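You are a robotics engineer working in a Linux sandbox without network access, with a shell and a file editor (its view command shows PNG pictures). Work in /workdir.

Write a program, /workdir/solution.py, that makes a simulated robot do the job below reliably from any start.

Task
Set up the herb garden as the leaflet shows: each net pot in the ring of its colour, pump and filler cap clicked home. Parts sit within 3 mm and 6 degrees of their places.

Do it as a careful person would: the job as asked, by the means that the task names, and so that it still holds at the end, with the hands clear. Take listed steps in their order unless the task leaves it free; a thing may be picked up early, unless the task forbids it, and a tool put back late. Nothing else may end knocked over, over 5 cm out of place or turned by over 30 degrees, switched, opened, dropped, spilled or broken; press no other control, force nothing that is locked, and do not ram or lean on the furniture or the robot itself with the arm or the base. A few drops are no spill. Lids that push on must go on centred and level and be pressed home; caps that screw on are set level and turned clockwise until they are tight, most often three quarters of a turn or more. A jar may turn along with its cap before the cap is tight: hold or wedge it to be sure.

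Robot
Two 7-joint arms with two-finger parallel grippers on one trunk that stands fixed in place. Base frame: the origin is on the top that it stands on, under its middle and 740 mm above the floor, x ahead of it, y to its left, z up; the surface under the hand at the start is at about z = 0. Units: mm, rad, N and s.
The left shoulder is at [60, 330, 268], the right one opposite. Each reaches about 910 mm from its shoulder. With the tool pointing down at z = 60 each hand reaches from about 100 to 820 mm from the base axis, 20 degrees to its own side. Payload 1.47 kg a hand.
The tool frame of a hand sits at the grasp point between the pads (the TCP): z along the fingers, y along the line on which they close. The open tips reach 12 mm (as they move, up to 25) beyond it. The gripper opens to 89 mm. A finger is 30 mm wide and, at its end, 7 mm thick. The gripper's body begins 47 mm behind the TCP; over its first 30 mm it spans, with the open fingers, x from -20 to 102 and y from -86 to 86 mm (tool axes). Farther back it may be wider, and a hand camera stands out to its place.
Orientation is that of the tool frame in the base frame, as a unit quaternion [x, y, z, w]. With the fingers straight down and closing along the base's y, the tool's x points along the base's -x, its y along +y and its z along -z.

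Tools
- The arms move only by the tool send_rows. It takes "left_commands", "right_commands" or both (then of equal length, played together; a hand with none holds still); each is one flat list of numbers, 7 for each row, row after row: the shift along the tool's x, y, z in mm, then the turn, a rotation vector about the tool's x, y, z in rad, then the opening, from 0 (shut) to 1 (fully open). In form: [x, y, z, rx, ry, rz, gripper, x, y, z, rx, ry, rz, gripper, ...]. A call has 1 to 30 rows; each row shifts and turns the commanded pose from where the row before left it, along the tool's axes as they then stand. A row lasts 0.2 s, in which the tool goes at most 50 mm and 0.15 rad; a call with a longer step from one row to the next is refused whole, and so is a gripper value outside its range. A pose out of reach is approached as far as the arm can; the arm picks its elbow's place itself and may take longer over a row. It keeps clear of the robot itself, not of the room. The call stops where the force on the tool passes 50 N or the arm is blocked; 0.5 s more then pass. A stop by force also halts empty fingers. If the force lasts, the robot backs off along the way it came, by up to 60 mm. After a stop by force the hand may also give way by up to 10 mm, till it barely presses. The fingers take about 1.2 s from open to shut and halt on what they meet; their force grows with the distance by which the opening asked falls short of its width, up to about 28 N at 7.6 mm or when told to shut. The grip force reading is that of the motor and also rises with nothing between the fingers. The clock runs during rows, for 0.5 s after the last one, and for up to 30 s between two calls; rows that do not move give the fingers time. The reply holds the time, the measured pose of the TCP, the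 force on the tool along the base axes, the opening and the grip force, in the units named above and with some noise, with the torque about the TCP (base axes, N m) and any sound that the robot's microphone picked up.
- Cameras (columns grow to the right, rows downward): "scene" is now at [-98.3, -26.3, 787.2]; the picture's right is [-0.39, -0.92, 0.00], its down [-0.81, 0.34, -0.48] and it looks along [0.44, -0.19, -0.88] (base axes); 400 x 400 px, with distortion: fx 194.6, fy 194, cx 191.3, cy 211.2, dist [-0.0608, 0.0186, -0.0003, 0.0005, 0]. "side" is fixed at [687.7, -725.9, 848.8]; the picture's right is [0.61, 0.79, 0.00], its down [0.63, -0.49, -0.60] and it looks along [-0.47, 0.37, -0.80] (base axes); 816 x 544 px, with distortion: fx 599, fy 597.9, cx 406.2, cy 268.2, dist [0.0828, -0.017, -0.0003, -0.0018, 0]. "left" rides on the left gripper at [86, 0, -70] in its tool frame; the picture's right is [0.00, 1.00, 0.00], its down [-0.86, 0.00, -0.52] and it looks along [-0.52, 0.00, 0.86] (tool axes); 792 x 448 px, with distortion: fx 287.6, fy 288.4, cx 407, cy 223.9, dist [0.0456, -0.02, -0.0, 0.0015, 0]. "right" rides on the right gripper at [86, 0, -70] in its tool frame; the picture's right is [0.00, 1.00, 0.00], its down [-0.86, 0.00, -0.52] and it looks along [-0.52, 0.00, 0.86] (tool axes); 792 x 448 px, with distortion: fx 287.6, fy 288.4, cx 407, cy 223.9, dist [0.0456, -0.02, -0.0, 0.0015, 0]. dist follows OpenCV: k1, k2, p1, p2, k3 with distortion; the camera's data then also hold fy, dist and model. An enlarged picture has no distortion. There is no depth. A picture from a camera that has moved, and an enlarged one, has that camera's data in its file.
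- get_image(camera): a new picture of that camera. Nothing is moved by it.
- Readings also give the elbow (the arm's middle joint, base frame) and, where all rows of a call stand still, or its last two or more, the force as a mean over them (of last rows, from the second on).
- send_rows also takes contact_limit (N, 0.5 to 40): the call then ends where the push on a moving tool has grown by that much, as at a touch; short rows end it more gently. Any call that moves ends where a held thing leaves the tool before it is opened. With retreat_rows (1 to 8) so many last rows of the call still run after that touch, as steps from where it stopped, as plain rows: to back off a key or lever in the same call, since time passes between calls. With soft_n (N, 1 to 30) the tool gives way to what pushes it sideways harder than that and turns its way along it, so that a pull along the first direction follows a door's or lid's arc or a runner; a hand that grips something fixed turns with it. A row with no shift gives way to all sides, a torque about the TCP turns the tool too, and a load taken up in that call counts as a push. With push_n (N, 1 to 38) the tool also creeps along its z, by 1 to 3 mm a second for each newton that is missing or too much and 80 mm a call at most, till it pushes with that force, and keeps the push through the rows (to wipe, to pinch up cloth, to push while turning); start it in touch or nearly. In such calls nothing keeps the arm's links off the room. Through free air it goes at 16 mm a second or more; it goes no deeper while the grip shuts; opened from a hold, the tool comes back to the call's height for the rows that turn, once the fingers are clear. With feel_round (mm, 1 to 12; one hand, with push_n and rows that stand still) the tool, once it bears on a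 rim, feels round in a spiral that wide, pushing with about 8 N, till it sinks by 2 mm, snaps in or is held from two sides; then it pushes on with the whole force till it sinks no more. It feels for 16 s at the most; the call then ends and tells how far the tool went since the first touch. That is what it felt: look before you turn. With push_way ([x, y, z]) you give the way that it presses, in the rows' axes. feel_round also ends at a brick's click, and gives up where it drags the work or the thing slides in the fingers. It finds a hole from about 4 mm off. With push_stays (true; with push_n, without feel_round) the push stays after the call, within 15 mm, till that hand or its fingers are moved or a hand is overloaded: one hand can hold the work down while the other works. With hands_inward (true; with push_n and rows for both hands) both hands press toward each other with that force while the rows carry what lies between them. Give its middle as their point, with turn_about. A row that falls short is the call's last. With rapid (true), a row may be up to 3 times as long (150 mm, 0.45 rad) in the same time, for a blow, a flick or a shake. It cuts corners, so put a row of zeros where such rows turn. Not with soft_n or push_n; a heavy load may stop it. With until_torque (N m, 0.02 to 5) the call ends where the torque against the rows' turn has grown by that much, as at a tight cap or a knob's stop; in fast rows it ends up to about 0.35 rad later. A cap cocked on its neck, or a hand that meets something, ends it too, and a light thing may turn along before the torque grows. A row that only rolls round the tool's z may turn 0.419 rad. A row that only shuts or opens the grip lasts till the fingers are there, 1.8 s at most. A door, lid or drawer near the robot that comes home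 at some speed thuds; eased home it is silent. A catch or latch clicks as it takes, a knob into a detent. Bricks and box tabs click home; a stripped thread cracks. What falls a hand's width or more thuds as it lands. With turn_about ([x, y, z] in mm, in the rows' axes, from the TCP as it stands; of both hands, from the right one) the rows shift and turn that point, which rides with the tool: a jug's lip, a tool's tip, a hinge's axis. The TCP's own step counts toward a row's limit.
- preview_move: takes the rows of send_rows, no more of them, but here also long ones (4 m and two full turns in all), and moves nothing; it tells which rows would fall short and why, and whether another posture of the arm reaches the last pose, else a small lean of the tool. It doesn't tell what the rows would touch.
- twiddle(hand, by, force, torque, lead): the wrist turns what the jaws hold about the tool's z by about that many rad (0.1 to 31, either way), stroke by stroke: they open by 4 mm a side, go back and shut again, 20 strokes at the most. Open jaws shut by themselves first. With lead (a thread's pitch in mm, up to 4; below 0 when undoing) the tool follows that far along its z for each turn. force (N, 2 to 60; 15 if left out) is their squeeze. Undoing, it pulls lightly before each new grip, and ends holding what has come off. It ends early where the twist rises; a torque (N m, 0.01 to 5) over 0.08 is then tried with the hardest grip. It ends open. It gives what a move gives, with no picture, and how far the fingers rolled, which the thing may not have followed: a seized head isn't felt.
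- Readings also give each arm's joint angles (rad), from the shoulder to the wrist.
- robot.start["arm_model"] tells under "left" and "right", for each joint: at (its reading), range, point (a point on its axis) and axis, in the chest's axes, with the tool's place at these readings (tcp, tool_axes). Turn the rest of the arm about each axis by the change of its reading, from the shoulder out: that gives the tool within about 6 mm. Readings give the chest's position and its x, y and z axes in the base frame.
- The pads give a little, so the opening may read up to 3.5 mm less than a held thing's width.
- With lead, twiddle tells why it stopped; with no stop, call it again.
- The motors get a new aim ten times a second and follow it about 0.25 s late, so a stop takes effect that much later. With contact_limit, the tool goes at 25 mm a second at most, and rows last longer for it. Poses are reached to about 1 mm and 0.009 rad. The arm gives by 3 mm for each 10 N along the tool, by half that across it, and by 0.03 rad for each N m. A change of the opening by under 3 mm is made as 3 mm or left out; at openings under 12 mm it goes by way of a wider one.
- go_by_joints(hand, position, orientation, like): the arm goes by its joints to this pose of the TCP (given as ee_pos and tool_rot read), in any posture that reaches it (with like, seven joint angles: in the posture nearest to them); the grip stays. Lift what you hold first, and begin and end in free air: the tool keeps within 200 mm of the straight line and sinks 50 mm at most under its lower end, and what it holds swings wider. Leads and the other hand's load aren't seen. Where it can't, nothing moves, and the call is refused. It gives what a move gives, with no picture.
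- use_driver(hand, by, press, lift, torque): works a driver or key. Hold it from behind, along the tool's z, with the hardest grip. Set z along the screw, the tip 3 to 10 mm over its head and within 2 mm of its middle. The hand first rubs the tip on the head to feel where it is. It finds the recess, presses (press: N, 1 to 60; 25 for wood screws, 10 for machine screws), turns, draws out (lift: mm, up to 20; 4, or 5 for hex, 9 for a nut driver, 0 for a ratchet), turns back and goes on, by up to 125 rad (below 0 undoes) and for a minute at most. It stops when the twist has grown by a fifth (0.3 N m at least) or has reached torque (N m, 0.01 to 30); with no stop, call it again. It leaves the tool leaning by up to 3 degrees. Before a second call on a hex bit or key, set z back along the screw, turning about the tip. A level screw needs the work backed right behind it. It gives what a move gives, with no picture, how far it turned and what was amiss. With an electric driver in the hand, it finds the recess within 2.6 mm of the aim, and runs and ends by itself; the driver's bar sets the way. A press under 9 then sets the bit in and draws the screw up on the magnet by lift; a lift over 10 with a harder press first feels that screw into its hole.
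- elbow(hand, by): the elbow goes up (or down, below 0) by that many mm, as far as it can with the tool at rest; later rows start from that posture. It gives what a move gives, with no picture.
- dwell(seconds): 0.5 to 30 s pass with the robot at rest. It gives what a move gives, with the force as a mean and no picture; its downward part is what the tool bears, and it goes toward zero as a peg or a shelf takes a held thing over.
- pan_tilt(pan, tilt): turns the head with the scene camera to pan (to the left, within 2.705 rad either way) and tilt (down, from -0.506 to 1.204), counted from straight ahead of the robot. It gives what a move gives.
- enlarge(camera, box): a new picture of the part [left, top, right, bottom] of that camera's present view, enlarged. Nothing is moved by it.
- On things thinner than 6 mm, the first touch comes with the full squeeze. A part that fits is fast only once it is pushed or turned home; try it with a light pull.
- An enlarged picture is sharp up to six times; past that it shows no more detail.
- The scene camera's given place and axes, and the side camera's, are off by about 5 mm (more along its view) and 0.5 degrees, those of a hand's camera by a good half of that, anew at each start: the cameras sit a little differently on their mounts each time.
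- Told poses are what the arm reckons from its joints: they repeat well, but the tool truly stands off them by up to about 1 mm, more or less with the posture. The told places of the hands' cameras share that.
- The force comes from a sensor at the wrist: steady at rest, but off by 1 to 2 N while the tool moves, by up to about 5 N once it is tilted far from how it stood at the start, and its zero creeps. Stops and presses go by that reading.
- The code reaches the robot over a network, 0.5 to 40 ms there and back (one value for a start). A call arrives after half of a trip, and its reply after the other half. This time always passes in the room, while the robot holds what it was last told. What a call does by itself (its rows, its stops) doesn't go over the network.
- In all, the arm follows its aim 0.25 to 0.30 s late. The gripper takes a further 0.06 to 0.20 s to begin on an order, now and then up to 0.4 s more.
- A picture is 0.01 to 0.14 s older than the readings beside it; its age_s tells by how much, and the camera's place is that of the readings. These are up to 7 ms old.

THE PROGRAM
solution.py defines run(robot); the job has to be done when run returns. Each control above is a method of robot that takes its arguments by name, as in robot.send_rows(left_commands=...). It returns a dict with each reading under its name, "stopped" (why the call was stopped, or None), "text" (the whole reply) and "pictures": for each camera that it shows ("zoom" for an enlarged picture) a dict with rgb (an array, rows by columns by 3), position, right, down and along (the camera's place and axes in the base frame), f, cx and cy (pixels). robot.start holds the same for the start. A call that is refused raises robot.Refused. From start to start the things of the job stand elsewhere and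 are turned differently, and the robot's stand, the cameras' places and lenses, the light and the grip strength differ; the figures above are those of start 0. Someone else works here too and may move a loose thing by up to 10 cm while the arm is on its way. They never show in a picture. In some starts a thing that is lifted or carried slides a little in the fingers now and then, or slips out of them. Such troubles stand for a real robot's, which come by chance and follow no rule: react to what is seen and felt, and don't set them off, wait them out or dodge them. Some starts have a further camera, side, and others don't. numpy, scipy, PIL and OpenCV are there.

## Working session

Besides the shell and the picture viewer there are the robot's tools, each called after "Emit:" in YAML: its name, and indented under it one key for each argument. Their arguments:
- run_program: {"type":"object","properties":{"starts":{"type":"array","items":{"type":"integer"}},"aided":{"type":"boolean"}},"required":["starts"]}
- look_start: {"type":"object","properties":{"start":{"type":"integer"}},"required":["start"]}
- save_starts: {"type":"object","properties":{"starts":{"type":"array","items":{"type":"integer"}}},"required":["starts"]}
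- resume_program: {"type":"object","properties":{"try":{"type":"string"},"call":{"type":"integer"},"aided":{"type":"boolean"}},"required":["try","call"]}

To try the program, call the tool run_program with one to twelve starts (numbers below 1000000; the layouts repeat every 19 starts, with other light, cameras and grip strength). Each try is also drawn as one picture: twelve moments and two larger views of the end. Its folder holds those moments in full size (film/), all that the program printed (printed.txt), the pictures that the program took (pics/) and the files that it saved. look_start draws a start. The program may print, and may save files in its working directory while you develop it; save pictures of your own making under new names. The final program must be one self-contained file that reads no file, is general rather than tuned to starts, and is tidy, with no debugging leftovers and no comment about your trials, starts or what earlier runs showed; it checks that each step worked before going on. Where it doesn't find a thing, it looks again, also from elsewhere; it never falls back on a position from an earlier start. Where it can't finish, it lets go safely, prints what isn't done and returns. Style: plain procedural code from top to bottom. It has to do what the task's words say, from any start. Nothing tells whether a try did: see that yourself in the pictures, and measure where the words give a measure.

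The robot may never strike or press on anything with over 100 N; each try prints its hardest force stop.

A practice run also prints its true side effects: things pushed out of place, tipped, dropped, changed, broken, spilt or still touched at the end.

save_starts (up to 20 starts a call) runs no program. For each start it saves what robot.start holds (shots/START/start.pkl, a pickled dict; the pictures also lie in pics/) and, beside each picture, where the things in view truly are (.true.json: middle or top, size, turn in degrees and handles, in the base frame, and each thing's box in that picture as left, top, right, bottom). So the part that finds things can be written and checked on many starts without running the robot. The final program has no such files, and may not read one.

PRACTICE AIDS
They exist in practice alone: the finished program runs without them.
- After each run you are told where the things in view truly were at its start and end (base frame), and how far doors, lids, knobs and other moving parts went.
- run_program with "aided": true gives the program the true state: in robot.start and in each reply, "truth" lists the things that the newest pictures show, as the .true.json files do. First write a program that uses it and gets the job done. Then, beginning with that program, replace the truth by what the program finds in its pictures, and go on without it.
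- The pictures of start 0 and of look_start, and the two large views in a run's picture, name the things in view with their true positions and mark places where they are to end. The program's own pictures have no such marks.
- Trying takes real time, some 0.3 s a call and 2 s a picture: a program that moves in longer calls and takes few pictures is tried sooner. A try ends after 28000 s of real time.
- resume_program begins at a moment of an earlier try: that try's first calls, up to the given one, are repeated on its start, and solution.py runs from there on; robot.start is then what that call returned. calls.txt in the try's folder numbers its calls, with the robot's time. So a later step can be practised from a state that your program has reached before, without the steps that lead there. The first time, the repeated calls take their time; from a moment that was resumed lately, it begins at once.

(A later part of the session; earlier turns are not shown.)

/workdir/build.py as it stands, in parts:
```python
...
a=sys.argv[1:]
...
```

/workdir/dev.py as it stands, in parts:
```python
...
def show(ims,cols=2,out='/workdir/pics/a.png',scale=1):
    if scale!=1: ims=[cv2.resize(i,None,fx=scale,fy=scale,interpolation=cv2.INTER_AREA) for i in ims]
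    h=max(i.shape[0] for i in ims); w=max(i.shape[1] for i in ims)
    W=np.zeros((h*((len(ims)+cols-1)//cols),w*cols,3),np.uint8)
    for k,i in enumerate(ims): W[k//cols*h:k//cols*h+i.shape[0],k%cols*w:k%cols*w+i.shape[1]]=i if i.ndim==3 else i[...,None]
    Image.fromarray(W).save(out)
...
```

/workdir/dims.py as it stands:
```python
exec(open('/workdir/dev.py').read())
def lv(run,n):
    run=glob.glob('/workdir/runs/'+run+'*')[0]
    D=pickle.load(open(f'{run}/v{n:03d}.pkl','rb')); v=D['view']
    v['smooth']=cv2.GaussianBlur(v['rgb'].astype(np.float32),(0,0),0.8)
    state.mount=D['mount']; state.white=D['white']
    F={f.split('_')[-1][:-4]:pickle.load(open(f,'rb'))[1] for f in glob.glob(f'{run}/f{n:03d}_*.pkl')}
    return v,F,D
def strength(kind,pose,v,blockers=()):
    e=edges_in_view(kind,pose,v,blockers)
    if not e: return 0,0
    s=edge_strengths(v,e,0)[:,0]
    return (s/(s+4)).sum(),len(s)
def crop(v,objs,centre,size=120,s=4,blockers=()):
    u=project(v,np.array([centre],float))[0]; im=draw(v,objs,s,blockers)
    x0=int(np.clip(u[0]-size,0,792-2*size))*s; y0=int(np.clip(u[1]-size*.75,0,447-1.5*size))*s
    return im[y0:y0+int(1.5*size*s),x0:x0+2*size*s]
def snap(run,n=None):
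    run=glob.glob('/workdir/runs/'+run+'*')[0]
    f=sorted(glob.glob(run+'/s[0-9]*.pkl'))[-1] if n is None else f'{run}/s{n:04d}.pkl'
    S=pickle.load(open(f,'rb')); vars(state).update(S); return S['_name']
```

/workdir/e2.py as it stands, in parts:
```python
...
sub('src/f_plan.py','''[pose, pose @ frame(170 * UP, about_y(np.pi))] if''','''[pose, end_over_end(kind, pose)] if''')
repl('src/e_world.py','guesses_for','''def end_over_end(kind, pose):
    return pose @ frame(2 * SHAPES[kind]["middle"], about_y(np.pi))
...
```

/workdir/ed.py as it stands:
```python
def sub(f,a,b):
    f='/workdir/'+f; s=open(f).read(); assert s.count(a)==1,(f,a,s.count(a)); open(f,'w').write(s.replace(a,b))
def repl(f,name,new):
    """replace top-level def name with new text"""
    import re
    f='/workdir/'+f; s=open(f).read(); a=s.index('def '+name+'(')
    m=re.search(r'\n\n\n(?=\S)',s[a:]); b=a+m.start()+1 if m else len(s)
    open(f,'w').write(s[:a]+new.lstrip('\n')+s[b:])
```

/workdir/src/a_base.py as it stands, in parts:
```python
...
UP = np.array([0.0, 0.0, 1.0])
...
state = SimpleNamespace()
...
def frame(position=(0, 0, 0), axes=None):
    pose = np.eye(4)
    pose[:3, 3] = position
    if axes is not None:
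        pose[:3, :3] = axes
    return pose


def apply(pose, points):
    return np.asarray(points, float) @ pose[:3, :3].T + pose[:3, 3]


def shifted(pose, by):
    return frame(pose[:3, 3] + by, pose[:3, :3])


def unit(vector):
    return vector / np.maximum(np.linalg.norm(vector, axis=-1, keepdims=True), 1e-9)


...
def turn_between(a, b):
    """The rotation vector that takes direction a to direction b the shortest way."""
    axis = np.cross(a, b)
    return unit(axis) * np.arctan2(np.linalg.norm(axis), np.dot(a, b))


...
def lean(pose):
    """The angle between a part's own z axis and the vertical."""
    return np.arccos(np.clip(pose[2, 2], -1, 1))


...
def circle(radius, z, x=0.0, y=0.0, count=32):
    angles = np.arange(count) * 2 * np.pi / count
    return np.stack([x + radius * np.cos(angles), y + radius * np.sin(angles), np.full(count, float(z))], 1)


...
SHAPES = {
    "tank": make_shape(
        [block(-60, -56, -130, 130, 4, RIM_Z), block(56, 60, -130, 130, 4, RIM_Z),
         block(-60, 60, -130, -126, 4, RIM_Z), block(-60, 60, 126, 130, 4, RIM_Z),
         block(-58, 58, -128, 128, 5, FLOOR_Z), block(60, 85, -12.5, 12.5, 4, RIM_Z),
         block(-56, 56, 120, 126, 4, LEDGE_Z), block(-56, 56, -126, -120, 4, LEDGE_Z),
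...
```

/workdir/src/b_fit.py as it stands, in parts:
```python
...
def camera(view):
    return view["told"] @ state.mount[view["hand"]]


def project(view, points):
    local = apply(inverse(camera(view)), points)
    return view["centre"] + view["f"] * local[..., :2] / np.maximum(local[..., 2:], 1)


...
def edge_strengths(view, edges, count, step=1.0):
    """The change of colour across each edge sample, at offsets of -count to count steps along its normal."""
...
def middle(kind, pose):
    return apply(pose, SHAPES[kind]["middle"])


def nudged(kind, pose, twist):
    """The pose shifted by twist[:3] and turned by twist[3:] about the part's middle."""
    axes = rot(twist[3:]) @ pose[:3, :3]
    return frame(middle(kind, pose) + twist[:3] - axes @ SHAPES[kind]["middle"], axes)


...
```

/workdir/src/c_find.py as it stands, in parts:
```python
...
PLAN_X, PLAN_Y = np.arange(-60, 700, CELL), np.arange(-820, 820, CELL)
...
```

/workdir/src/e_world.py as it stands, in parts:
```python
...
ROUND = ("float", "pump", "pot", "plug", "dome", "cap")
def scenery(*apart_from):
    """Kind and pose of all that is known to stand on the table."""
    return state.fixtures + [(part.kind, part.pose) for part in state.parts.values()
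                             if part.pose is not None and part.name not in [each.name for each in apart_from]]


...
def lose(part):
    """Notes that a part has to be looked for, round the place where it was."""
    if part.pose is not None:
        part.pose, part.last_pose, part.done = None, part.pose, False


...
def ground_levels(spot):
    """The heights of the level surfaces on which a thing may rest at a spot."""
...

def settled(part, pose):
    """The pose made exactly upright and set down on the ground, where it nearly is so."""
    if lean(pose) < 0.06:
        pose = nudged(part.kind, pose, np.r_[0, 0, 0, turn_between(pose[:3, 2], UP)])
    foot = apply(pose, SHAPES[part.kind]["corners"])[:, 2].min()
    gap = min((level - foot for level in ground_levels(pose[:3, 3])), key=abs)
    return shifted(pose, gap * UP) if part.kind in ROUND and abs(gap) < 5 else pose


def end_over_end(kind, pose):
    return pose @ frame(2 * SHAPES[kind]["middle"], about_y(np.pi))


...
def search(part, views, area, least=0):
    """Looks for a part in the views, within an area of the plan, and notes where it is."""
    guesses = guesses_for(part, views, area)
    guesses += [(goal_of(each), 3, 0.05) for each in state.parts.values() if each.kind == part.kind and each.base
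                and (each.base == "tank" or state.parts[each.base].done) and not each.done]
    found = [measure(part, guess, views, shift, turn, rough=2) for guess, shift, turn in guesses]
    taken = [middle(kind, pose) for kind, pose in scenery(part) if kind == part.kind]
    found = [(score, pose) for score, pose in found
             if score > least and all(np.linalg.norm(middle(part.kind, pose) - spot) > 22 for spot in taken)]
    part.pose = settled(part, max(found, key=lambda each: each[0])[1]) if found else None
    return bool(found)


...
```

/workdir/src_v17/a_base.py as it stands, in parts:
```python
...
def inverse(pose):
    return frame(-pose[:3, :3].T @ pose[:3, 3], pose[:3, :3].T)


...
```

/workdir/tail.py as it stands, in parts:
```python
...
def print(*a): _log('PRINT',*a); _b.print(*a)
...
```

```bash
cd /workdir; cat src/g_hand.py; cat t19.py; cat tail.py; cat build.py
```

```text
# ---------------------------------------------------------------- handling the parts

# For each kind of part: how far above its seat it is free of everything, how near to its seat it is surely past the
# rim, and the push (N) that takes it home.
ENTRY = {"float": (14, 10, 5), "pump": (10, 7, 36), "deck": (22, 6, 8), "pot": (34, 24, 5), "plug": (42, 29, 5),
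         "dome": (22, 7, 5), "cap": (5.3, 3.7, 36), "post": (44.5, 31, 15), "lamp": (24, 17, 12)}
# Parts that fit so closely that they are lined up once more, at this height above their seats.
SNUG = {"deck": 14, "post": 47.5}
# The offsets from the measured seat at which a part is tried, one after the other.
AIMS = ((0, 0), (0, 0), (0.8, 0), (-0.8, 0), (0, 0.8), (0, -0.8), (0, 0), (0, 0))
CLICKING = ("pump", "cap")
DELICATE = ("pot", "plug", "dome")
# A squeezed plug looks narrower to the hand's camera, and a squeezed pot bulges.
SIZE_IN_GRIP = {"plug": 0.973, "pot": 1.005}


def corners_of(part, pose):
    return apply(pose, SHAPES[part.kind]["corners"])


def round_about(spot, radius):
    return spot + block(-radius, radius, -radius, radius, 0, 0)


def holding(hand):
    return jaw_width(hand) > FULL_WIDTH * state.opening[hand] + 1.2


def check_closely(hand, part):
    """Measures a part from where the hand is now; tells whether it is about where it was."""
    view = take_view(hand, corners_of(part, part.pose))
    turn = {"deck": (0.005, 0.005, 0.015), "post": (0.01, 0.01, 0.04), "lamp": 0.03}.get(part.kind, (0.07, 0.03, 0))
    score, pose = measure(part, part.pose, [view], (2.5, 2.5, 1), turn, rough=2)
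    if score:
        part.pose = pose
    return score > 0


def take(hand, part, grip, pick):
    """Takes a close look at a part, grips it and lifts it."""
    make_room(hand)
    state.failed[hand].append(pick)
    points, part.pose = obstacles(scenery(part)), pick @ inverse(grip.pose)
    opened = grip.width + 2 * jaw_gap(pick, grip.width, points)[0]
    state.opening[hand] = opened / FULL_WIDTH
    travel(hand, backed_off(pick))
    if not check_closely(hand, part):
        lose(part)
        raise Trouble(f"the {part.name} is not where it was")
    pick = part.pose @ grip.pose
    if not jaw_gap(pick, grip.width, points)[1]:
        raise Trouble(f"there is no room to grip the {part.name} so")
    follow(hand, line(state.aim[hand], backed_off(pick, 40)))
    play(hand, line(state.aim[hand], pick), contact_limit=5)
    if np.linalg.norm(tool_pose(hand)[:3, 3] - pick[:3, 3]) > 3.5:
        follow(hand, line(state.aim[hand], backed_off(pick)))
        raise Trouble(f"the fingers met something on the way to the {part.name}")
    set_jaws(hand, grip.width - (4 if part.kind in DELICATE else 10))
    if not holding(hand) or not grip.width - 4.5 < jaw_width(hand) < grip.width + 2:
        set_jaws(hand, max(opened, jaw_width(hand) + 6))
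        follow(hand, line(state.aim[hand], backed_off(pick)))
        raise Trouble(f"the fingers did not close on the {part.name}")
    state.failed[hand].pop()
    in_hand = inverse(tool_pose(hand)) @ part.pose
    state.held = SimpleNamespace(hand=hand, part=part, pose=in_hand, width=grip.width, origin=part.pose)
    follow(hand, line(state.aim[hand], shifted(state.aim[hand], 50 * UP), 15))


def measure_held(view):
    """Measures how the held part sits between the fingers, in which it may have slid."""
    held, tool, kind, eye = state.held, view["tool"], state.held.part.kind, camera(view)[:3, 3]

    def nearer(pose, ratio):
        return shifted(pose, (middle(kind, pose) - eye) * (ratio - 1))

    ratio, found = SIZE_IN_GRIP.get(kind, 1), []
    for scale in (0.5, 1, 3, 6):
        spread = doubt((2 * scale, 0.7, 2 * scale), (0.02, 0.03 * scale, 0.01), tool, tool)
        pose = fit(kind, nearer(tool @ held.pose, 1 / ratio), [view], spread, rough=2)
        found.append((edge_support(kind, pose, [view]) - 0.01 * scale, nearer(pose, ratio)))
    support, pose = max(found, key=lambda each: each[0])
    if support < 0.42 or not holding(held.hand):
        raise Trouble(f"the {held.part.name} is not to be seen between the fingers")
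    held.part.pose, held.pose = pose, inverse(tool) @ pose


def lower(hand, pose, force=4, step=40.0):
    """Lowers the tool until it bears on something with a force; gives how far above the pose that is."""
    play(hand, line(state.aim[hand], shifted(pose, -(0.4 * force + 3) * UP), step), contact_limit=force)
    return tool_pose(hand)[2, 3] - pose[2, 3]


def push_down(hand, pose, **options):
    """Pushes straight down for a while; gives how far above the pose that leaves the tool."""
    play(hand, [state.aim[hand]] * 5, push_way=list(-state.aim[hand][2, :3]), **options)
    state.aim[hand] = tool_pose(hand)
    return tool_pose(hand)[2, 3] - pose[2, 3]


def work_in(hand, part, pose):
    """Lowers the held part and, unless it stays on the rim of its seat, presses it home; tells whether it is in."""
    _, rim, force = ENTRY[part.kind]
    clicking, state.snapped = part.kind in CLICKING, False
    short = lower(hand, pose)
    if short > rim and not state.snapped:
        short = push_down(hand, pose, push_n=8, feel_round=3) if clicking else push_down(hand, pose, push_n=5)
    if short > rim and not state.snapped:
        return False
    for push in (0.4 * force, 0.7 * force, force) if clicking else (force,):
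        if not state.snapped and (clicking or short > 2):
            short = lower(hand, at_height(state.aim[hand], pose[2, 3]), push, max(1.5, short / 15))
    return True


def let_go(hand):
    """Opens the jaws and backs off along the fingers."""
    held, pose = state.held, tool_pose(hand)
    held.part.pose, state.held = pose @ held.pose, None
    set_jaws(hand, held.width + 2 * jaw_gap(pose, held.width, obstacles(scenery(held.part)))[0])
    follow(hand, line(state.aim[hand], backed_off(state.aim[hand]), 20))


def set_down(hand, part, rest):
    """Puts the held part down on the table."""
    state.failed[hand].append(rest @ inverse(state.held.pose))
    travel(hand, shifted(state.failed[hand][-1], 30 * UP))
    state.failed[hand].pop()
    measure_held(take_view(hand, corners_of(part, tool_pose(hand) @ state.held.pose)))
    pose = rest @ inverse(state.held.pose)
    follow(hand, line(state.aim[hand], shifted(pose, 8 * UP)))
    if lower(hand, pose) > 2:
        lower(hand, pose)
    let_go(hand)
    part.pose = settled(part, part.pose)


def measure_base(part, view):
    """Measures afresh the tank and, where this part is fitted to another one, that too."""
    tank, base = state.parts["tank"], state.parts[part.base]
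    level = frame(tank.pose[:3, 3], about_z(heading(tank.pose)))
    for scale in (1, 4):
        score, pose = measure(tank, level, [view], (1.5 * scale, 1.5 * scale, 1), (0.001, 0.001, 0.008 * scale), 2)
        if score:
            move_assembly(pose)
            break
    else:
        lose(tank)
        raise Trouble("the tank is not where it was")
    if base is not tank:
        turn = (0.01, 0.01, 0.02) if base.kind == "post" else (0.0005, 0.0005, 0.004)
        score, pose = measure(base, goal_of(base), [view], (0.8, 0.8, 0.2), turn, rough=2)
        if not score:
            base.done = False
            raise Trouble(f"the {base.name} is not where it was")
        base.pose = pose


def line_up(hand, part):
    """Measures the held part and the tank's socket once more just above the rim, where their errors are alike."""
    held, tank, tool = state.held, state.parts["tank"], tool_pose(hand)
    points = round_about(apply(tank.pose, (SOCKET_X, 0, RIM_Z)), 20)
    view = take_view(hand, points if part.kind == "post" else np.vstack([points, corners_of(part, tool @ held.pose)]))
    pose = fit(part.kind, tool @ held.pose, [view], doubt((1, 0.7, 0.3), (0.005, 0.01, 0.01), tool, tool), rough=2)
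    below = fit("tank", tank.pose, [view], doubt((1.5, 1.5, 0.3), (0.001, 0.001, 0.004)), [(part.kind, pose)], rough=2)
    if min(edge_support(part.kind, pose, [view]), edge_support("tank", below, [view], [(part.kind, pose)])) > 0.42:
        held.pose = inverse(tool) @ pose
        move_assembly(below)


def insert(hand, part):
    """Carries the held part over its seat, measures both, and puts it in."""
    held, free, nearly_in = state.held, ENTRY[part.kind][0], shifted(goal_of(part), LEEWAY)
    pose = best_pose(hand, [each @ inverse(held.pose) for each in spun(part.kind, nearly_in)], held.width,
                     obstacles(scenery(part)))
    if pose is None:
        raise Trouble(f"the {part.name} cannot be put in from this grip")
    seat = inverse(nearly_in) @ pose @ held.pose
    aside = {"deck": 70 * goal_of(part)[:3, 0] + 25 * UP, "lamp": -75 * pose[:3, 0]}.get(part.kind, 0)
    travel(hand, shifted(pose, (free + 22) * UP + aside))
    for offset in AIMS:
        view = take_view(hand, np.vstack([corners_of(part, tool_pose(hand) @ held.pose),
                                          round_about(goal_of(part)[:3, 3] + free * UP, 60)]))
        measure_held(view)
        measure_base(part, view)
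        pose = goal_of(part) @ seat @ inverse(held.pose)
        follow(hand, line(state.aim[hand], shifted(pose, (free + 22) * UP)))
        follow(hand, line(state.aim[hand], shifted(pose, (free + 5) * UP)))
        if part.kind in SNUG:
            play(hand, line(state.aim[hand], shifted(pose, SNUG[part.kind] * UP)), contact_limit=4)
            line_up(hand, part)
        pose = shifted(goal_of(part) @ seat @ inverse(held.pose), (*offset, 0))
        follow(hand, [at_height(pose, state.aim[hand][2, 3])])
        if work_in(hand, part, pose):
            let_go(hand)
            part.clicked = state.snapped
            return
        follow(hand, line(state.aim[hand], shifted(pose, (free + 22) * UP), 10))
        follow(hand, line(state.aim[hand], shifted(pose, (free + 22) * UP + aside)))
    free_the_hand()
    lose(part)
    raise Trouble(f"the {part.name} does not go in")


def press_home(hand, part):
    """Presses on the top of a part with the shut fingers."""
    top = SHAPES[part.kind]["corners"][:, 2].max() + tip_reach(0)
    poses = [each @ pointing_down(top * UP, 0) for each in spun(part.kind, part.pose)]
    pose = best_pose(hand, poses, 0, obstacles(scenery(part)))
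    if pose is None:
        raise Trouble(f"the {hand} hand cannot press on the {part.name}")
    travel(hand, backed_off(pose, 50))
    set_jaws(hand, 0)
    follow(hand, line(state.aim[hand], backed_off(pose, 8)))
    lower(hand, pose)
    lower(hand, pose, 40, 1.5)
    follow(hand, line(state.aim[hand], backed_off(pose)))


def in_its_seat(part, slack=0):
    goal = goal_of(part)
    off = middle(part.kind, part.pose) - middle(part.kind, goal)
    turn = min(angle_between(pose, goal) for pose in spun(part.kind, part.pose))
    askew = lean(inverse(goal) @ part.pose) if part.kind in ROUND else turn
    play_room = 2.3 if part.kind == "dome" and not part.done else 3.6
    return np.linalg.norm(off[:2]) < play_room and abs(off[2]) < 3 + slack and askew < 0.1


def seated(hand, part):
    """Looks whether a part is in its seat; one that clicks and has not yet done so is pressed home."""
    view = take_view(hand, np.vstack([corners_of(part, part.pose), round_about(goal_of(part)[:3, 3], 80)]))
    measure_base(part, view)
    home = measure(part, goal_of(part), [view], (1.5, 1.5, 0.4), 0.02, rough=2)
    astray = measure(part, part.pose, [view], 3, 0.06, rough=2)
    sunk = corners_of(part, goal_of(part))[:, 2].min() - corners_of(part, astray[1])[:, 2].min()
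    score, part.pose = astray if astray[0] > home[0] + 0.06 and sunk < 2 else home
    if not score:
        lose(part)
        raise Trouble(f"the {part.name} is not in its seat")
    part.pose = min(spun(part.kind, part.pose), key=lambda pose: angle_between(pose, goal_of(part)))
    if part.kind in CLICKING and not part.clicked and in_its_seat(part, slack=2):
        press_home(hand, part)
        part.clicked = True
        return seated(hand, part)
    return in_its_seat(part)


def free_the_hand():
    """After a trouble: puts the held part down again, or else notes where it has slipped out."""
    held, hand = state.held, state.held.hand
    try:
        if holding(hand):
            grip, rest = SimpleNamespace(pose=inverse(held.pose), width=held.width), None
            if held.part.kind == "post":
                rest = stopover(hand, held.part, grip, 0, obstacles(scenery(held.part)))
            return set_down(hand, held.part, held.origin if rest is None else rest)
    except Trouble as trouble:
        print(trouble)
    if state.held:
        state.held = None
        if holding(hand):
            lower(hand, shifted(state.aim[hand], -300 * UP))
            set_jaws(hand, held.width + 12)
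        held.part.pose = tool_pose(hand) @ held.pose
        play(hand, line(state.aim[hand], backed_off(state.aim[hand]), 20))
    lose(held.part)


def install(part):
    """Brings a part to its seat, by way of stopovers if it cannot be gripped as it lies, and checks it there."""
    tank, base = state.parts["tank"], state.parts[part.base]
    for _ in range(12):
        try:
            if state.held:
                free_the_hand()
            for hand in HANDS:
                untwist(hand)
            if tank.pose is None:
                find_again(tank)
            if base is not tank and not base.done:
                install(base)
            if part.pose is None:
                find_again(part)
            if part.done or in_its_seat(part, slack=2 * (part.kind in CLICKING)):
                hand = look_at(part)
            else:
                plan = plan_for(part)
                hand = plan.hand
                take(hand, plan.part, plan.grip, plan.pick)
                if plan.rest is not None:
                    set_down(hand, plan.part, plan.rest)
                    continue
                insert(hand, part)
            part.done = seated(hand, part)
            if part.done:
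                return
        except Trouble as trouble:
            print(trouble)
    raise Hopeless(f"the {part.name} could not be fitted")


# ---------------------------------------------------------------- the job

def list_parts():
    """The parts, in the order in which they are looked for."""
    names = [("tank", "tank", None), ("deck", "deck", None), ("post", "post", None)]
    names += [(f"{colour} pot", "pot", colour) for colour in POT_COLOURS] + [("float", "float", "red")]
    names += [(f"plug {k}", "plug", "brown") for k in range(1, 5)]
    names += [("cap", "cap", "blue"), ("pump", "pump", "black and blue"), ("lamp", "lamp", "white and green")]
    names += [(f"dome {k}", "dome", None) for k in range(1, 5)]
    return {name: SimpleNamespace(name=name, kind=kind, colour=colour, pose=None, last_pose=None, base=None,
                                  done=False, clicked=False) for name, kind, colour in names}


def list_steps():
    """The parts in the order of the leaflet, each with its seat on the part that takes it.

    Those that are easily knocked come up again, for a second look, before they are covered.
    """
    pots = [(f"{colour} pot", "deck", (RING_X, y, -29)) for colour, y in zip(state.rings, RING_Y)]
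    plugs = [(f"plug {k}", "deck", (RING_X, y, -26.2)) for k, y in enumerate(RING_Y, 1)]
    domes = [(f"dome {k}", "deck", (RING_X, y, 5)) for k, y in enumerate(RING_Y, 1)]
    steps = [("float", "tank", CUP_AT), ("pump", "tank", PEG_AT), ("float", "tank", CUP_AT),
             ("deck", "tank", (0, 0, LEDGE_Z)), *pots, *plugs, *domes,
             ("cap", "deck", np.subtract(FILLER_AT, 5.3 * UP)), ("post", "tank", (SOCKET_X, 0, SOCKET_Z)), *domes,
             ("lamp", "post", (0, 0, 184))]
    for name, base, position in steps:
        state.parts[name].base, state.parts[name].seat = base, frame(position)
    return [state.parts[name] for name, _, _ in steps]


def begin(robot):
    state.robot, state.reading, state.held, state.snapped = robot, robot.start, None, False
    state.aim = {hand: tool_pose(hand) for hand in HANDS}
    state.opening = {hand: 1.0 for hand in HANDS}
    state.failed = {hand: [] for hand in HANDS}
    state.way_back = {hand: [] for hand in HANDS}
    state.mount = {hand: np.eye(4) for hand in HANDS}
    state.camera_on_tool = {hand: inverse(tool_pose(hand)) @ camera_pose(robot.start["pictures"][hand])
                            for hand in HANDS}
    state.parts = list_parts()
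    state.fixtures = [("pole", frame())] + [("column", frame((*SHOULDER[hand], 0))) for hand in HANDS]
    state.table = np.ones((len(PLAN_X), len(PLAN_Y)), np.uint8)
    state.boards = 0 * state.table
    for hand in HANDS:
        unwind = about_z(-0.3 * SIDE[hand] * state.reading[hand + "_joint angles"][-1])
        x, y, _ = state.aim[hand][:3, 3]
        follow(hand, line(state.aim[hand], frame((x, y, 380), unwind @ state.aim[hand][:3, :3])))


def run(robot):
    begin(robot)
    try:
        get_bearings()
        for part in list_steps():
            install(part)
    except (Trouble, Hopeless) as trouble:
        print(trouble)
    for hand in HANDS:
        try:
            if state.held:
                free_the_hand()
            park(hand)
        except Trouble as trouble:
            print(trouble)
    undone = [part.name for part in state.parts.values() if not part.done and part.kind != "tank"]
    print("Not done: " + ", ".join(undone) if undone else "The herb garden is set up.")
exec(open('dims.py').read())
import sys
run,sn,name=sys.argv[1],int(sys.argv[2]),sys.argv[3]; ns=[int(x) for x in sys.argv[4:]]
snap(run,sn); 
V=[lv(run,n) for n in ns]; D=V[0][2]; V=[v[0] for v in V]
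part=state.parts[name]; spot=np.mean([camera(v)[:3,3]+400*camera(v)[:3,:3]@unit(np.array([0,-0.2,1])) for v in V],0); print(spot)
part.pose=frame(spot); lose(part)
area = state.table * (np.hypot(PLAN_X[:, None] - spot[0], PLAN_Y - spot[1]) < 220)
t=time.time(); G=guesses_for(part,V,area); print(time.time()-t)
R=[]
for g,sh,tu in G:
    s,p=measure(part,g,V,sh,tu,rough=2); bl=in_the_way(part.kind,p,V,scenery(part))
    R.append((edge_support(part.kind,p,V,bl),s,p,g))
print(time.time()-t)
R.sort(key=lambda r:-r[0])
for e,s,p,g in R[:8]: print(round(e,2),round(s,2),middle(part.kind,p).round(1),'lean %.2f'%lean(p),'from',middle(part.kind,g).round(),'%.2f'%lean(g))
p=max(R,key=lambda r:(r[1],r[0]))[2]
show([crop(v,[(part.kind,p)],middle(part.kind,p),size=60,s=4) for v in V],3)


# ---------------------------------------------------------------- development tail
import pickle as _pk, time as _tm, os as _os, traceback as _tb, builtins as _b
_LOG=open('log.txt','w'); _D=SimpleNamespace(calls=0,n=0,depth=0)
def _P(p): return 'None' if p is None else f"{p[:3,3].round(1).tolist()} yaw {np.degrees(heading(p)):.1f} lean {np.degrees(lean(p)):.1f}"
def _log(*a): _b.print(f"[{_D.calls} {state.reading['time_s']:.0f}s]",*a,file=_LOG,flush=True)
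def print(*a): _log('PRINT',*a); _b.print(*a)
class _Proxy:
    def __init__(s,r): s._r=r; s.start=r.start; s.Refused=r.Refused
    def __getattr__(s,n):
        f=getattr(s._r,n)
        def g(**k):
            _D.calls+=1; r=f(**k)
            if n=='enlarge': _D.truth=r.get('truth')
            if n=='send_rows':
                h='left' if 'left_commands' in k else 'right'; o={a:b for a,b in k.items() if 'commands' not in a and a!='push_way'}
                t=r['text']; extra=[l for l in t.split('\n') if not re.match(r'(time_s|left_|right_|chest|head)',l)]
                if 'push_n' in o or r['stopped'] and 'as was asked' not in t or 'heard' in t or 'short' in t:
                    _log('   rows',o,'pos',r[h+'_ee_pos'],'F',r[h+'_force'],'w',r[h+'_gripper_width'],'|',' '.join(extra)[:330])
            if n=='go_by_joints': _log('   UNTWIST',k['hand'],r[k['hand']+'_joint angles'],r['text'][-100:].replace('\n',' ') if r['stopped'] else '')
            if n=='preview_move' and 'fall short' in r['text']: _log('   preview',r['text'][r['text'].find('fall short'):][:130])
            return r
        return g
def _wrap(name,after=None,before=None):
    f=globals()[name]
    def g(*a,**k):
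        t=_tm.process_time()
        if before: before(*a,**k)
        try: r=f(*a,**k)
        except Trouble as e: _log('  !!',name,e); raise
        if after: after(r,_tm.process_time()-t,*a,**k)
        return r
    globals()[name]=g
def _saveview(v,t,hand,points=None):
    _D.n+=1; v['id']=_D.n; _D.view=v; _D.over=v['rgb'].copy()
    _pk.dump(dict(view={k:x for k,x in v.items() if k not in('smooth','hsv')},mount=state.mount,white=getattr(state,'white',None),truth=getattr(_D,'truth',None),scenery=scenery(),width=jaw_width(hand),held=state.held and (state.held.part.kind,state.held.pose)),open(f'v{_D.n:03d}.pkl','wb'))
_wrap('take_view',_saveview)
def _T(kind,pose):
    T=getattr(_D,'truth',None)
    if isinstance(T,dict): T=T.get('things')
    T=[t for t in T or [] if t['name'].endswith(kind)]
    if not T: return ''
    m=middle(kind,pose); t=min(T,key=lambda t:np.linalg.norm(m-t['centre']))
    return f"| err {(m-t['centre']).round(1).tolist()} true z {t['foot_top_z']} tilt {t['tilt']}"
def _over(kind,pose,v,blockers):
    e=edges_in_view(kind,pose,v,blockers)
    for u in (e['pixels'] if e else []): cv2.circle(_D.over,(int(u[0]*8),int(u[1]*8)),6,(255,0,255),-1,cv2.LINE_AA,3)
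    cv2.imwrite(f"o{v['id']:03d}.jpg",_D.over[...,::-1])
    _pk.dump((kind,pose),open(f"f{v['id']:03d}_{kind}.pkl",'wb'))
def _merit(r,t,part,pose,views,blockers):
    if len(views)==1 and views[0] is _D.view:
        v=views[0]; _over(part.kind,pose,v,blockers)
        _log(f"   v{v['id']} {part.name} e{edge_support(part.kind,pose,views,blockers):.2f} m{r:.2f}",_P(pose),_T(part.kind,pose) if v is _D.view else '')
_wrap('merit',_merit)
_wrap('search',lambda r,t,part,*a,**k:_log(' search',part.name,_P(part.pose),f'{t:.1f}s'))
_wrap('calibrate',lambda r,t,h,tank,views:_log(' calibrate',h,len(views),state.mount[h][:3,3].round(1),(rotvec(state.mount[h])*1000).round(1),_P(r)))
_wrap('plan_move',lambda r,t,part,goal,**k:_log(' plan',part.name,_P(part.pose),'->',*([r.hand,'w',r.grip.width,'pitch %.2f'%np.arctan2(r.grip.pose[2,0],-r.grip.pose[2,2]),'polar',polar(r.hand,r.pick).round(2).tolist(),'rest',_P(r.rest)] if r else ['NONE']),f'{t:.1f}s'))
_wrap('set_jaws',lambda r,t,h,w:state.reading[h+'_grip_force']>3 and _log(f'   jaws {w:.1f} ->',jaw_width(h),state.reading[h+'_grip_force']))
def _mh0(view): _D.h0=state.held.pose
def _mh(r,t,view):
    k=state.held.part.kind; p=state.held.part.pose; _over(k,p,view,()); _log(f"   v{view['id']} in hand e{edge_support(k,p,[view]):.2f} d",(middle(k,state.held.pose)-middle(k,_D.h0)).round(1),(rotvec(state.held.pose@inverse(_D.h0))*1000).round(),_T(k,p))
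_wrap('measure_held',_mh,_mh0)
def _lu0(h,part): _D.l0=goal_of(part)@inverse(state.held.pose)
_wrap('line_up',lambda r,t,h,part:_log(f"   v{_D.n} line_up",(apply(goal_of(part)@inverse(state.held.pose)@inverse(_D.l0),goal_of(part)[:3,3])-goal_of(part)[:3,3]).round(2)),_lu0)
_wrap('lower',lambda r,t,h,p,*a:_log('   lower',*a,'off',(tool_pose(h)[:3,3]-p[:3,3]).round(2),'F',state.reading[h+'_force'],'' if state.reading['stopped'] else 'NOSTOP'))
_wrap('seated',lambda r,t,v,part:_log('  seated',part.name,r,(middle(part.kind,inverse(goal_of(part))@part.pose)-SHAPES[part.kind]['middle']).round(1),'lean %.1f'%np.degrees(lean(part.pose))))
_wrap('travel',lambda r,t,h,g:abs(state.reading[h+'_joint angles'][2])>0.8 and _log('   joints',h,polar(h,g).round(1).tolist()[:4],state.reading[h+'_joint angles']))
_wrap('find_tank',lambda r,t,v:_log(' search tank',_P(r),f'{t:.1f}s'))
def _snap(part):
    _log('== install',part.name+'?'*bool(part.done))
    _pk.dump({k:v for k,v in vars(state).items() if k not in('robot','reading')}|{'_name':part.name,'_n':_D.n,'_calls':_D.calls,'_lens':{h:{k:(v if k!='rgb' else v.shape) for k,v in state.robot.start['pictures'][h].items()} for h in HANDS}},open(f"s{_D.calls:04d}.pkl",'wb'))
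_wrap('install',None,_snap)
_run=run
def run(robot):
    robot=_Proxy(robot)
    try:
        if not _RESUME: return _run(robot)
        import base64,zlib
        S=_pk.loads(zlib.decompress(base64.b64decode(_RESUME))); name=S.pop('_name'); _D.n=S.pop('_n'); _D.calls=S.pop('_calls'); lens=S.pop('_lens')
        rd=dict(robot.start); robot.start=dict(rd,pictures={h:dict(l,rgb=np.zeros(l['rgb'],np.uint8)) for h,l in lens.items()})
        state.snapped=False; state.way_back={h:[] for h in HANDS}; vars(state).update(S); state.robot,state.reading=robot,rd
        for p in state.parts.values(): vars(p).update({**dict(last_pose=None,base=None,done=False,clicked=False),**vars(p)})
        steps=list_steps(); k=[p.name for p in steps].index(name); k=[i for i,p in enumerate(steps) if p.name==name][-1] if state.parts[name].done else k
        for part in steps[k:k+_COUNT]:
            install(part)
    except Exception:
        _log(_tb.format_exc()); _b.print(_tb.format_exc()[-200:])
_follow=follow
def follow(hand,poses):
    h=state.held; key=h and next((k for k in _DROP if h.part.name.startswith(k) and _DROP[k]),None)
    if key and h.hand==hand and len(poses)>6:
        k=int(_DROP[key].pop(0)*(len(poses)-3))+1
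        keep=state.opening[hand]; steps=[inverse(a)@b for a,b in zip([state.aim[hand],*poses],poses[:k+2])][-30:]
        if k+2>30: play(hand,poses[:k+2-30])
        rows=[[*s[:3,3],*rotvec(s),keep if i<len(steps)-3 else (h.width+14)/FULL_WIDTH] for i,s in enumerate(steps)]
        state.reading=state.robot.send_rows(**{hand+'_commands':[float(x) for r in rows for x in r]})
        state.reading=state.robot.send_rows(**{hand+'_commands':[0,0,0,0,0,0,keep]}); state.aim[hand]=tool_pose(hand)
        _log('  INJECT',h.part.name,state.reading[hand+'_ee_pos'])
        raise Trouble(f"the {h.part.name} was dropped")
    return _follow(hand,poses)
import glob,sys,base64,zlib
src=''.join(open(f).read() for f in sorted(glob.glob('/workdir/src/*.py')))
a=sys.argv[1:]
if a[:1]!=['final']:
    src+=open('/workdir/tail.py').read()
    import os; src+='_DROP=%s\n'%os.environ.get('DROP','{}')
    src+='_RESUME=%r\n_COUNT=%d\n'%(base64.b64encode(zlib.compress(open(a[0],'rb').read())) if a else None,int(a[1]) if len(a)>1 else 99)
open('/workdir/solution.py','w').write(src)
compile(src,'solution.py','exec'); print(len(src.splitlines()),'lines')
```

```bash
cd /workdir; cp -r src src_v30; python - <<'E'
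from ed import sub,repl
repl('src/e_world.py','settled','''def settled(part, pose):
    """The pose made exactly vertical and set down on the ground, where it nearly is so."""
    if np.sin(lean(pose)) < 0.06:
        pose = nudged(part.kind, pose, np.r_[0, 0, 0, turn_between(pose[:3, 2], np.sign(pose[2, 2]) * UP)])
    foot = apply(pose, SHAPES[part.kind]["corners"])[:, 2].min()
    gap = min((level - foot for level in ground_levels(pose[:3, 3])), key=abs)
    return shifted(pose, gap * UP) if part.kind in ROUND and abs(gap) < 5 else pose
''')
sub('src/e_world.py','''    taken = [middle(kind, pose) for kind, pose in scenery(part) if kind == part.kind]
''','''    if part.kind == "dome" and part.last_pose is not None:
        # A dome looks much the same either way up, unless it is held to the height of the ground.
        found = [measure(part, settled(part, pose), views, (2, 2, 0.2), 0.01) for score, pose in found if score]
    taken = [middle(kind, pose) for kind, pose in scenery(part) if kind == part.kind]
''')
E
cat > t19b.py <<'E'
exec(open('dims.py').read())
import sys
run,sn,name=sys.argv[1],int(sys.argv[2]),sys.argv[3]; ns=[int(x) for x in sys.argv[4:]]
snap(run,sn); 
V=[lv(run,n) for n in ns]; D=V[0][2]; V=[v[0] for v in V]
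part=state.parts[name]; spot=np.mean([camera(v)[:3,3]+400*camera(v)[:3,:3]@unit(np.array([0,-0.2,1])) for v in V],0); print(spot)
part.pose=frame(spot); lose(part)
area = state.table * (np.hypot(PLAN_X[:, None] - spot[0], PLAN_Y - spot[1]) < 220)
_m=measure; R=[]
def measure(*a,**k):
    r=_m(*a,**k); R.append((a[3],r)); return r
t=time.time(); search(part,V,area); print(time.time()-t)
last=R[-1][0]
for sh,(s,p) in sorted([r for r in R if r[0]==last],key=lambda r:-r[1][0])[:10]: print(round(s,2),middle(part.kind,p).round(1),'lean %.2f'%lean(p))
print('chosen',middle(part.kind,part.pose).round(1),lean(part.pose))
E
python build.py; python t19b.py 031_start8 380 "dome 1" 71 72 73;  python t19b.py 031_start8 380 "dome 1" 74 75 76; ./lg.sh 031_start8 | head -40
```

```text
1848 lines
[ 353.06747422 -297.02997633   34.8047242 ]
9.452491760253906
1.71 [ 334.5 -373.9   26. ] lean 3.14
1.65 [ 334.1 -373.8   26. ] lean 0.00
1.47 [ 336.7 -373.4   38.2] lean 0.07
1.46 [ 336.9 -373.5   37.7] lean 3.06
1.44 [ 368.9 -182.    28.5] lean 1.34
chosen [ 334.5 -373.9   26. ] 3.141592653589793
[ 299.99834245 -371.43863405 -101.57408741]
8.19443678855896
1.64 [ 334.8 -374.    26.1] lean 3.14
1.64 [ 335.  -374.1   30.7] lean 0.01
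1.5 [ 334.7 -373.9   26.1] lean 0.00
1.43 [ 335.5 -374.    32. ] lean 3.13
chosen [ 334.8 -374.    26. ] 3.141592653589793
380 == install dome 1
382 plan dome 1 [319.9, -376.6, 8.0] yaw 0.0 lean 0.0 -> right w 50 pitch 0.00 polar [264.01, -0.18, 44.02, -0.82, 0.0, -0.0] rest None 1.1s
385 v70 dome 1 e0.87 m1.87 [320.4, -376.1, 8.1] yaw 123.1 lean 0.3 | err [0.4, -0.1, 0.1] z[8.0, 44.0] tilt 0
388 jaws 46.0 -> 49.7 18.1
393 INJECT dome 1 [352.0, -293.1, 144.8]
393 !! travel the dome 1 was dropped
393 PRINT the dome 1 was dropped
403 search dome 1 [334.5, -374.0, 8.0] yaw 0.0 lean 0.0 2.1s
412 search dome 1 [334.8, -374.0, 8.0] yaw 0.0 lean 0.0 1.7s
414 plan dome 1 [334.8, -374.0, 8.0] yaw 0.0 lean 0.0 -> right w 50 pitch 0.00 polar [278.33, -0.16, 44.02, -0.57, 0.0, 0.0] rest None 1.0s
417 v77 dome 1 e0.67 m1.67 [334.2, -373.2, 11.1] yaw 138.2 lean 0.5 | err [0.2, 0.6, 3.1] z[8.0, 44.0] tilt 180
420 jaws 46.0 -> 48.9 18.1
425 v78 in hand e0.65 d [-2.9 -0.3  6.3] [-9. 51. -1.] | err [-1.8, -2.9, -3.2] z[105.0, 142.0] tilt 180
425 v78 tank e0.82 m1.82 [307.3, -179.7, 0.2] yaw -0.1 lean 0.0 
425 v78 deck e0.79 m1.79 [307.9, -179.1, 56.6] yaw -0.1 lean 0.0 | err [-0.1, -0.1, -0.1] z[56.0, 79.0] tilt 0
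429 lower off [ 0.79  0.7  18.74] F [-0.1, 0.1, 0.8] 
430 rows {'push_n': 5} pos [329.3, -91.5, 120.8] F [-0.1, 1.1, 4.0] w 48.9 | 
434 v79 in hand e0.65 d [-0.2 -0.3 -0.4] [-4. 26. -2.] | err [-2.4, -3.6, -2.9] z[108.0, 145.0] tilt 179
434 v79 tank e0.83 m1.83 [307.3, -179.8, 0.2] yaw -0.1 lean 0.0 
434 v79 deck e0.82 m1.82 [307.9, -179.2, 56.7] yaw -0.1 lean 0.0 | err [-0.1, -0.2, -0.1] z[56.0, 79.0] tilt 0
438 lower off [ 0.04  0.35 18.86] F [0.2, 0.3, 0.2] 
439 rows {'push_n': 5} pos [330.5, -91.0, 120.2] F [-0.1, 0.8, 4.0] w 48.9 | 
443 v80 in hand e0.63 d [ 0.1  0.3 -0.1] [ 4. 26. -2.] | err [-1.6, -3.4, -3.1] z[108.0, 145.0] tilt 179
443 v80 tank e0.82 m1.82 [307.6, -179.9, -0.0] yaw -0.1 lean 0.0 
443 v80 deck e0.86 m1.86 [308.1, -179.3, 56.5] yaw -0.2 lean 0.0 | err [0.1, -0.3, -0.3] z[56.0, 79.0] tilt 0
447 lower off [ 0.57  0.39 19.43] F [0.2, 0.3, 0.5] 
448 rows {'push_n': 5} pos [330.9, -91.2, 120.4] F [0.5, 0.9, 3.6] w 48.9 | 
452 v81 in hand e0.67 d [-0.1 -0.3 -0.2] [-3. 22. -0.] | err [-1.9, -3.4, -2.7] z[107.0, 145.0] tilt 178
452 v81 tank e0.83 m1.83 [307.4, -179.9, -0.0] yaw -0.1 lean 0.0 
452 v81 deck e0.87 m1.87 [307.9, -179.3, 56.5] yaw -0.1 lean 0.0 | err [-0.1, -0.3, -0.3] z[56.0, 79.0] tilt 0
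456 lower off [ 0.5   0.24 19.25] F [0.0, 0.4, 0.9] 
457 rows {'push_n': 5} pos [330.2, -90.2, 119.8] F [0.1, 1.1, 4.5] w 48.9 | 
461 v82 in hand e0.69 d [ 0.1  0.3 -0. ] [ 3. 21.  0.] | err [-1.8, -3.4, -2.6] z[107.0, 145.0] tilt 178
461 v82 tank e0.84 m1.84 [307.7, -179.7, -0.1] yaw -0.1 lean 0.0 
461 v82 deck e0.88 m1.88 [308.3, -179.1, 56.5] yaw -0.1 lean 0.0 | err [0.3, -0.1, -0.3] z[56.0, 79.0] tilt 0
465 lower off [ 0.41  0.74 19.11] F [0.0, 0.3, 0.9] 
466 rows {'push_n': 5} pos [331.2, -87.9, 119.7] F [0.4, 0.7, 4.8] w 48.9 | 
470 v83 in hand e0.67 d [-0.1 -0.3 -0.3] [-5. 18.  1.] | err [-2.8, -4.3, -2.1] z[107.0, 145.0] tilt 178
470 v83 tank e0.85 m1.85 [307.3, -179.8, -0.0] yaw -0.1 lean 0.0 
470 v83 deck e0.88 m1.88 [307.9, -179.2, 56.5] yaw -0.1 lean 0.0 | err [-0.1, -0.2, -0.2] z[56.0, 79.0] tilt 0
```

```bash
cd /workdir; cat dims.py; cat t29.py; cat > t30.py <<'E'
exec(open('dims.py').read())
snap('031_start8',380)
ims=[]
for n,c in ((70,(320.4,-376.1,26)),(77,(334.5,-374,26)),(74,(334.5,-374,26)),(75,(334.5,-374,26))):
    v=lv('031_start8',n)[0]; ims.append(crop(v,[],np.array(c),size=40,s=4))
show(ims,2)
E
python t30.py
```

```text
exec(open('/workdir/dev.py').read())
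def lv(run,n):
    run=glob.glob('/workdir/runs/'+run+'*')[0]
    D=pickle.load(open(f'{run}/v{n:03d}.pkl','rb')); v=D['view']
    v['smooth']=cv2.GaussianBlur(v['rgb'].astype(np.float32),(0,0),0.8)
    state.mount=D['mount']; state.white=D['white']
    F={f.split('_')[-1][:-4]:pickle.load(open(f,'rb'))[1] for f in glob.glob(f'{run}/f{n:03d}_*.pkl')}
    return v,F,D
def strength(kind,pose,v,blockers=()):
    e=edges_in_view(kind,pose,v,blockers)
    if not e: return 0,0
    s=edge_strengths(v,e,0)[:,0]
    return (s/(s+4)).sum(),len(s)
def crop(v,objs,centre,size=120,s=4,blockers=()):
    u=project(v,np.array([centre],float))[0]; im=draw(v,objs,s,blockers)
    x0=int(np.clip(u[0]-size,0,792-2*size))*s; y0=int(np.clip(u[1]-size*.75,0,447-1.5*size))*s
    return im[y0:y0+int(1.5*size*s),x0:x0+2*size*s]
def snap(run,n=None):
    run=glob.glob('/workdir/runs/'+run+'*')[0]
    f=sorted(glob.glob(run+'/s[0-9]*.pkl'))[-1] if n is None else f'{run}/s{n:04d}.pkl'
    S=pickle.load(open(f,'rb')); vars(state).update(S); return S['_name']
exec(open('dims.py').read())
snap('031_start8',380); part=state.parts['dome 1']; ims=[]
for n,c in ((77,(334.4,-373.8,8)),(75,(334.4,-373.8,8)),(70,(320,-376,8))):
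    v,F,D=lv('031_start8',n); part.pose=frame(c)
    for g in (frame(c),end_over_end('dome',frame(c))):
        s,p=measure(part,g,[v],(2,2,.5),0.02,rough=2); print(n,round(s,2),middle('dome',p).round(1),round(lean(p),2))
        ims.append(cv2.resize(crop(v,[('dome',p)],middle('dome',p),size=200 if n!=75 else 90,s=3),(600,450),interpolation=cv2.INTER_AREA))
cv2.imwrite('pics/a.png',np.vstack([np.hstack(ims[0::2]),np.hstack(ims[1::2])])[...,::-1])
```

View /workdir/pics/a.png

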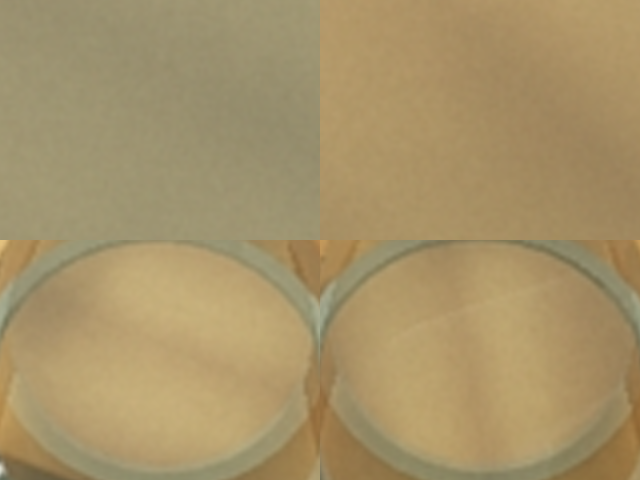

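```bash
cd /workdir; cat > t30.py <<'E'
exec(open('dims.py').read())
snap('031_start8',380)
ims=[]
for n,c,sz in ((70,(320.4,-376.1,26),200),(77,(334.5,-374,26),200),(74,(334.5,-374,26),90),(75,(334.5,-374,26),90)):
    v=lv('031_start8',n)[0]; ims.append(cv2.resize(crop(v,[],np.array(c),size=sz,s=3),(600,450),interpolation=cv2.INTER_AREA))
cv2.imwrite('pics/a.png',np.vstack([np.hstack(ims[:2]),np.hstack(ims[2:])])[...,::-1])
E
python t30.py
```

```text
(no output)
```

View /workdir/pics/a.png

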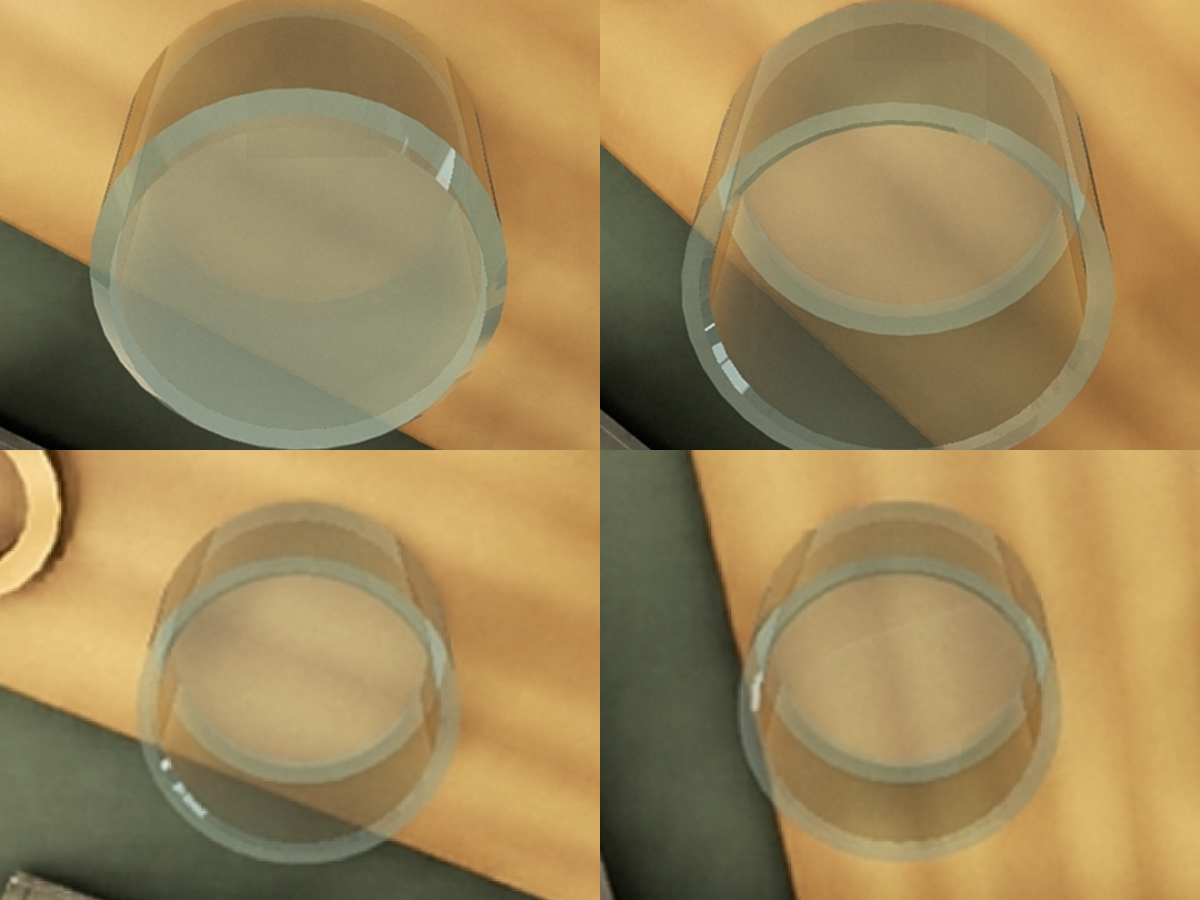

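```bash
cd /workdir; cat > t31.py <<'E'
exec(open('dims.py').read())
snap('031_start8',380); part=state.parts['dome 1']
v,F,D=lv('031_start8',77); part.pose=frame((334.4,-373.8,8))
s,p=measure(part,end_over_end('dome',part.pose),[v],(2,2,.3),0.01,rough=2); print(s,middle('dome',p))
eye=apply(inverse(p),camera(v)[:3,3])
for side,name in ((-1,'far'),(1,'near')):
  print(name)
  for z in (30,32,33,34,36):
    row=[]
    for r in np.arange(19,26.1,.5):
        c=circle(r,z,count=128); c=c[side*(unit(c[:,:2])@unit(eye[:2]))>.6]
        P=apply(p,c); px=project(v,P); out=unit(project(v,apply(p,c*[1.01,1.01,1]))-px)
        row.append(edge_strengths(v,dict(pixels=px,normals=out,falling=np.zeros(len(px))),0).mean())
    print(z,np.round(row,1))
E
python t31.py
```

```text
1.8143234011722589 [ 334.31509443 -373.66225158   26.05845325]
far
30 [ 2.9  1.7  1.7  4.9  2.6  0.4  0.5  0.6  1.3 16.3 11.9  1.4  1.4  1.8  1.2]
32 [ 0.9  2.9  3.6  1.8  1.3  3.9  4.   0.5  0.5  0.5  0.9  9.6 18.9  2.   1.4]
33 [ 0.6  0.8  2.6  4.   1.9  1.2  3.3  4.5  0.7  0.5  0.5  0.8  6.5 20.8  3. ]
34 [ 0.7  0.6  0.7  2.3  4.4  2.   1.2  2.8  4.7  1.   0.5  0.6  0.7  4.7 20.3]
36 [0.5 0.6 0.7 0.6 0.7 1.8 4.7 2.2 1.3 2.3 4.1 2.1 0.6 0.5 0.6]
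near
30 [ 0.6  0.6  0.6  0.6  0.6  0.7  1.6  8.1  1.2  0.8  1.4  1.6  2.9 10.6  7.2]
32 [ 0.5  0.5  0.6  0.6  0.7  1.9  8.8  0.5  0.8  1.2  1.4  4.  12.1  6.3  3.6]
33 [0.5 0.5 0.6 0.7 0.6 9.1 1.5 0.7 1.1 0.9 2.1 9.9 9.3 4.4 2.5]
34 [ 0.6  0.6  0.7  0.6  4.7  5.7  0.5  1.   0.9  1.   5.9 12.   5.7  3.2  1.8]
36 [ 0.5  0.7  0.9  6.8  3.6  0.6  1.1  0.7  1.5  7.8 11.1  5.4  2.7  1.7  1.1]
```

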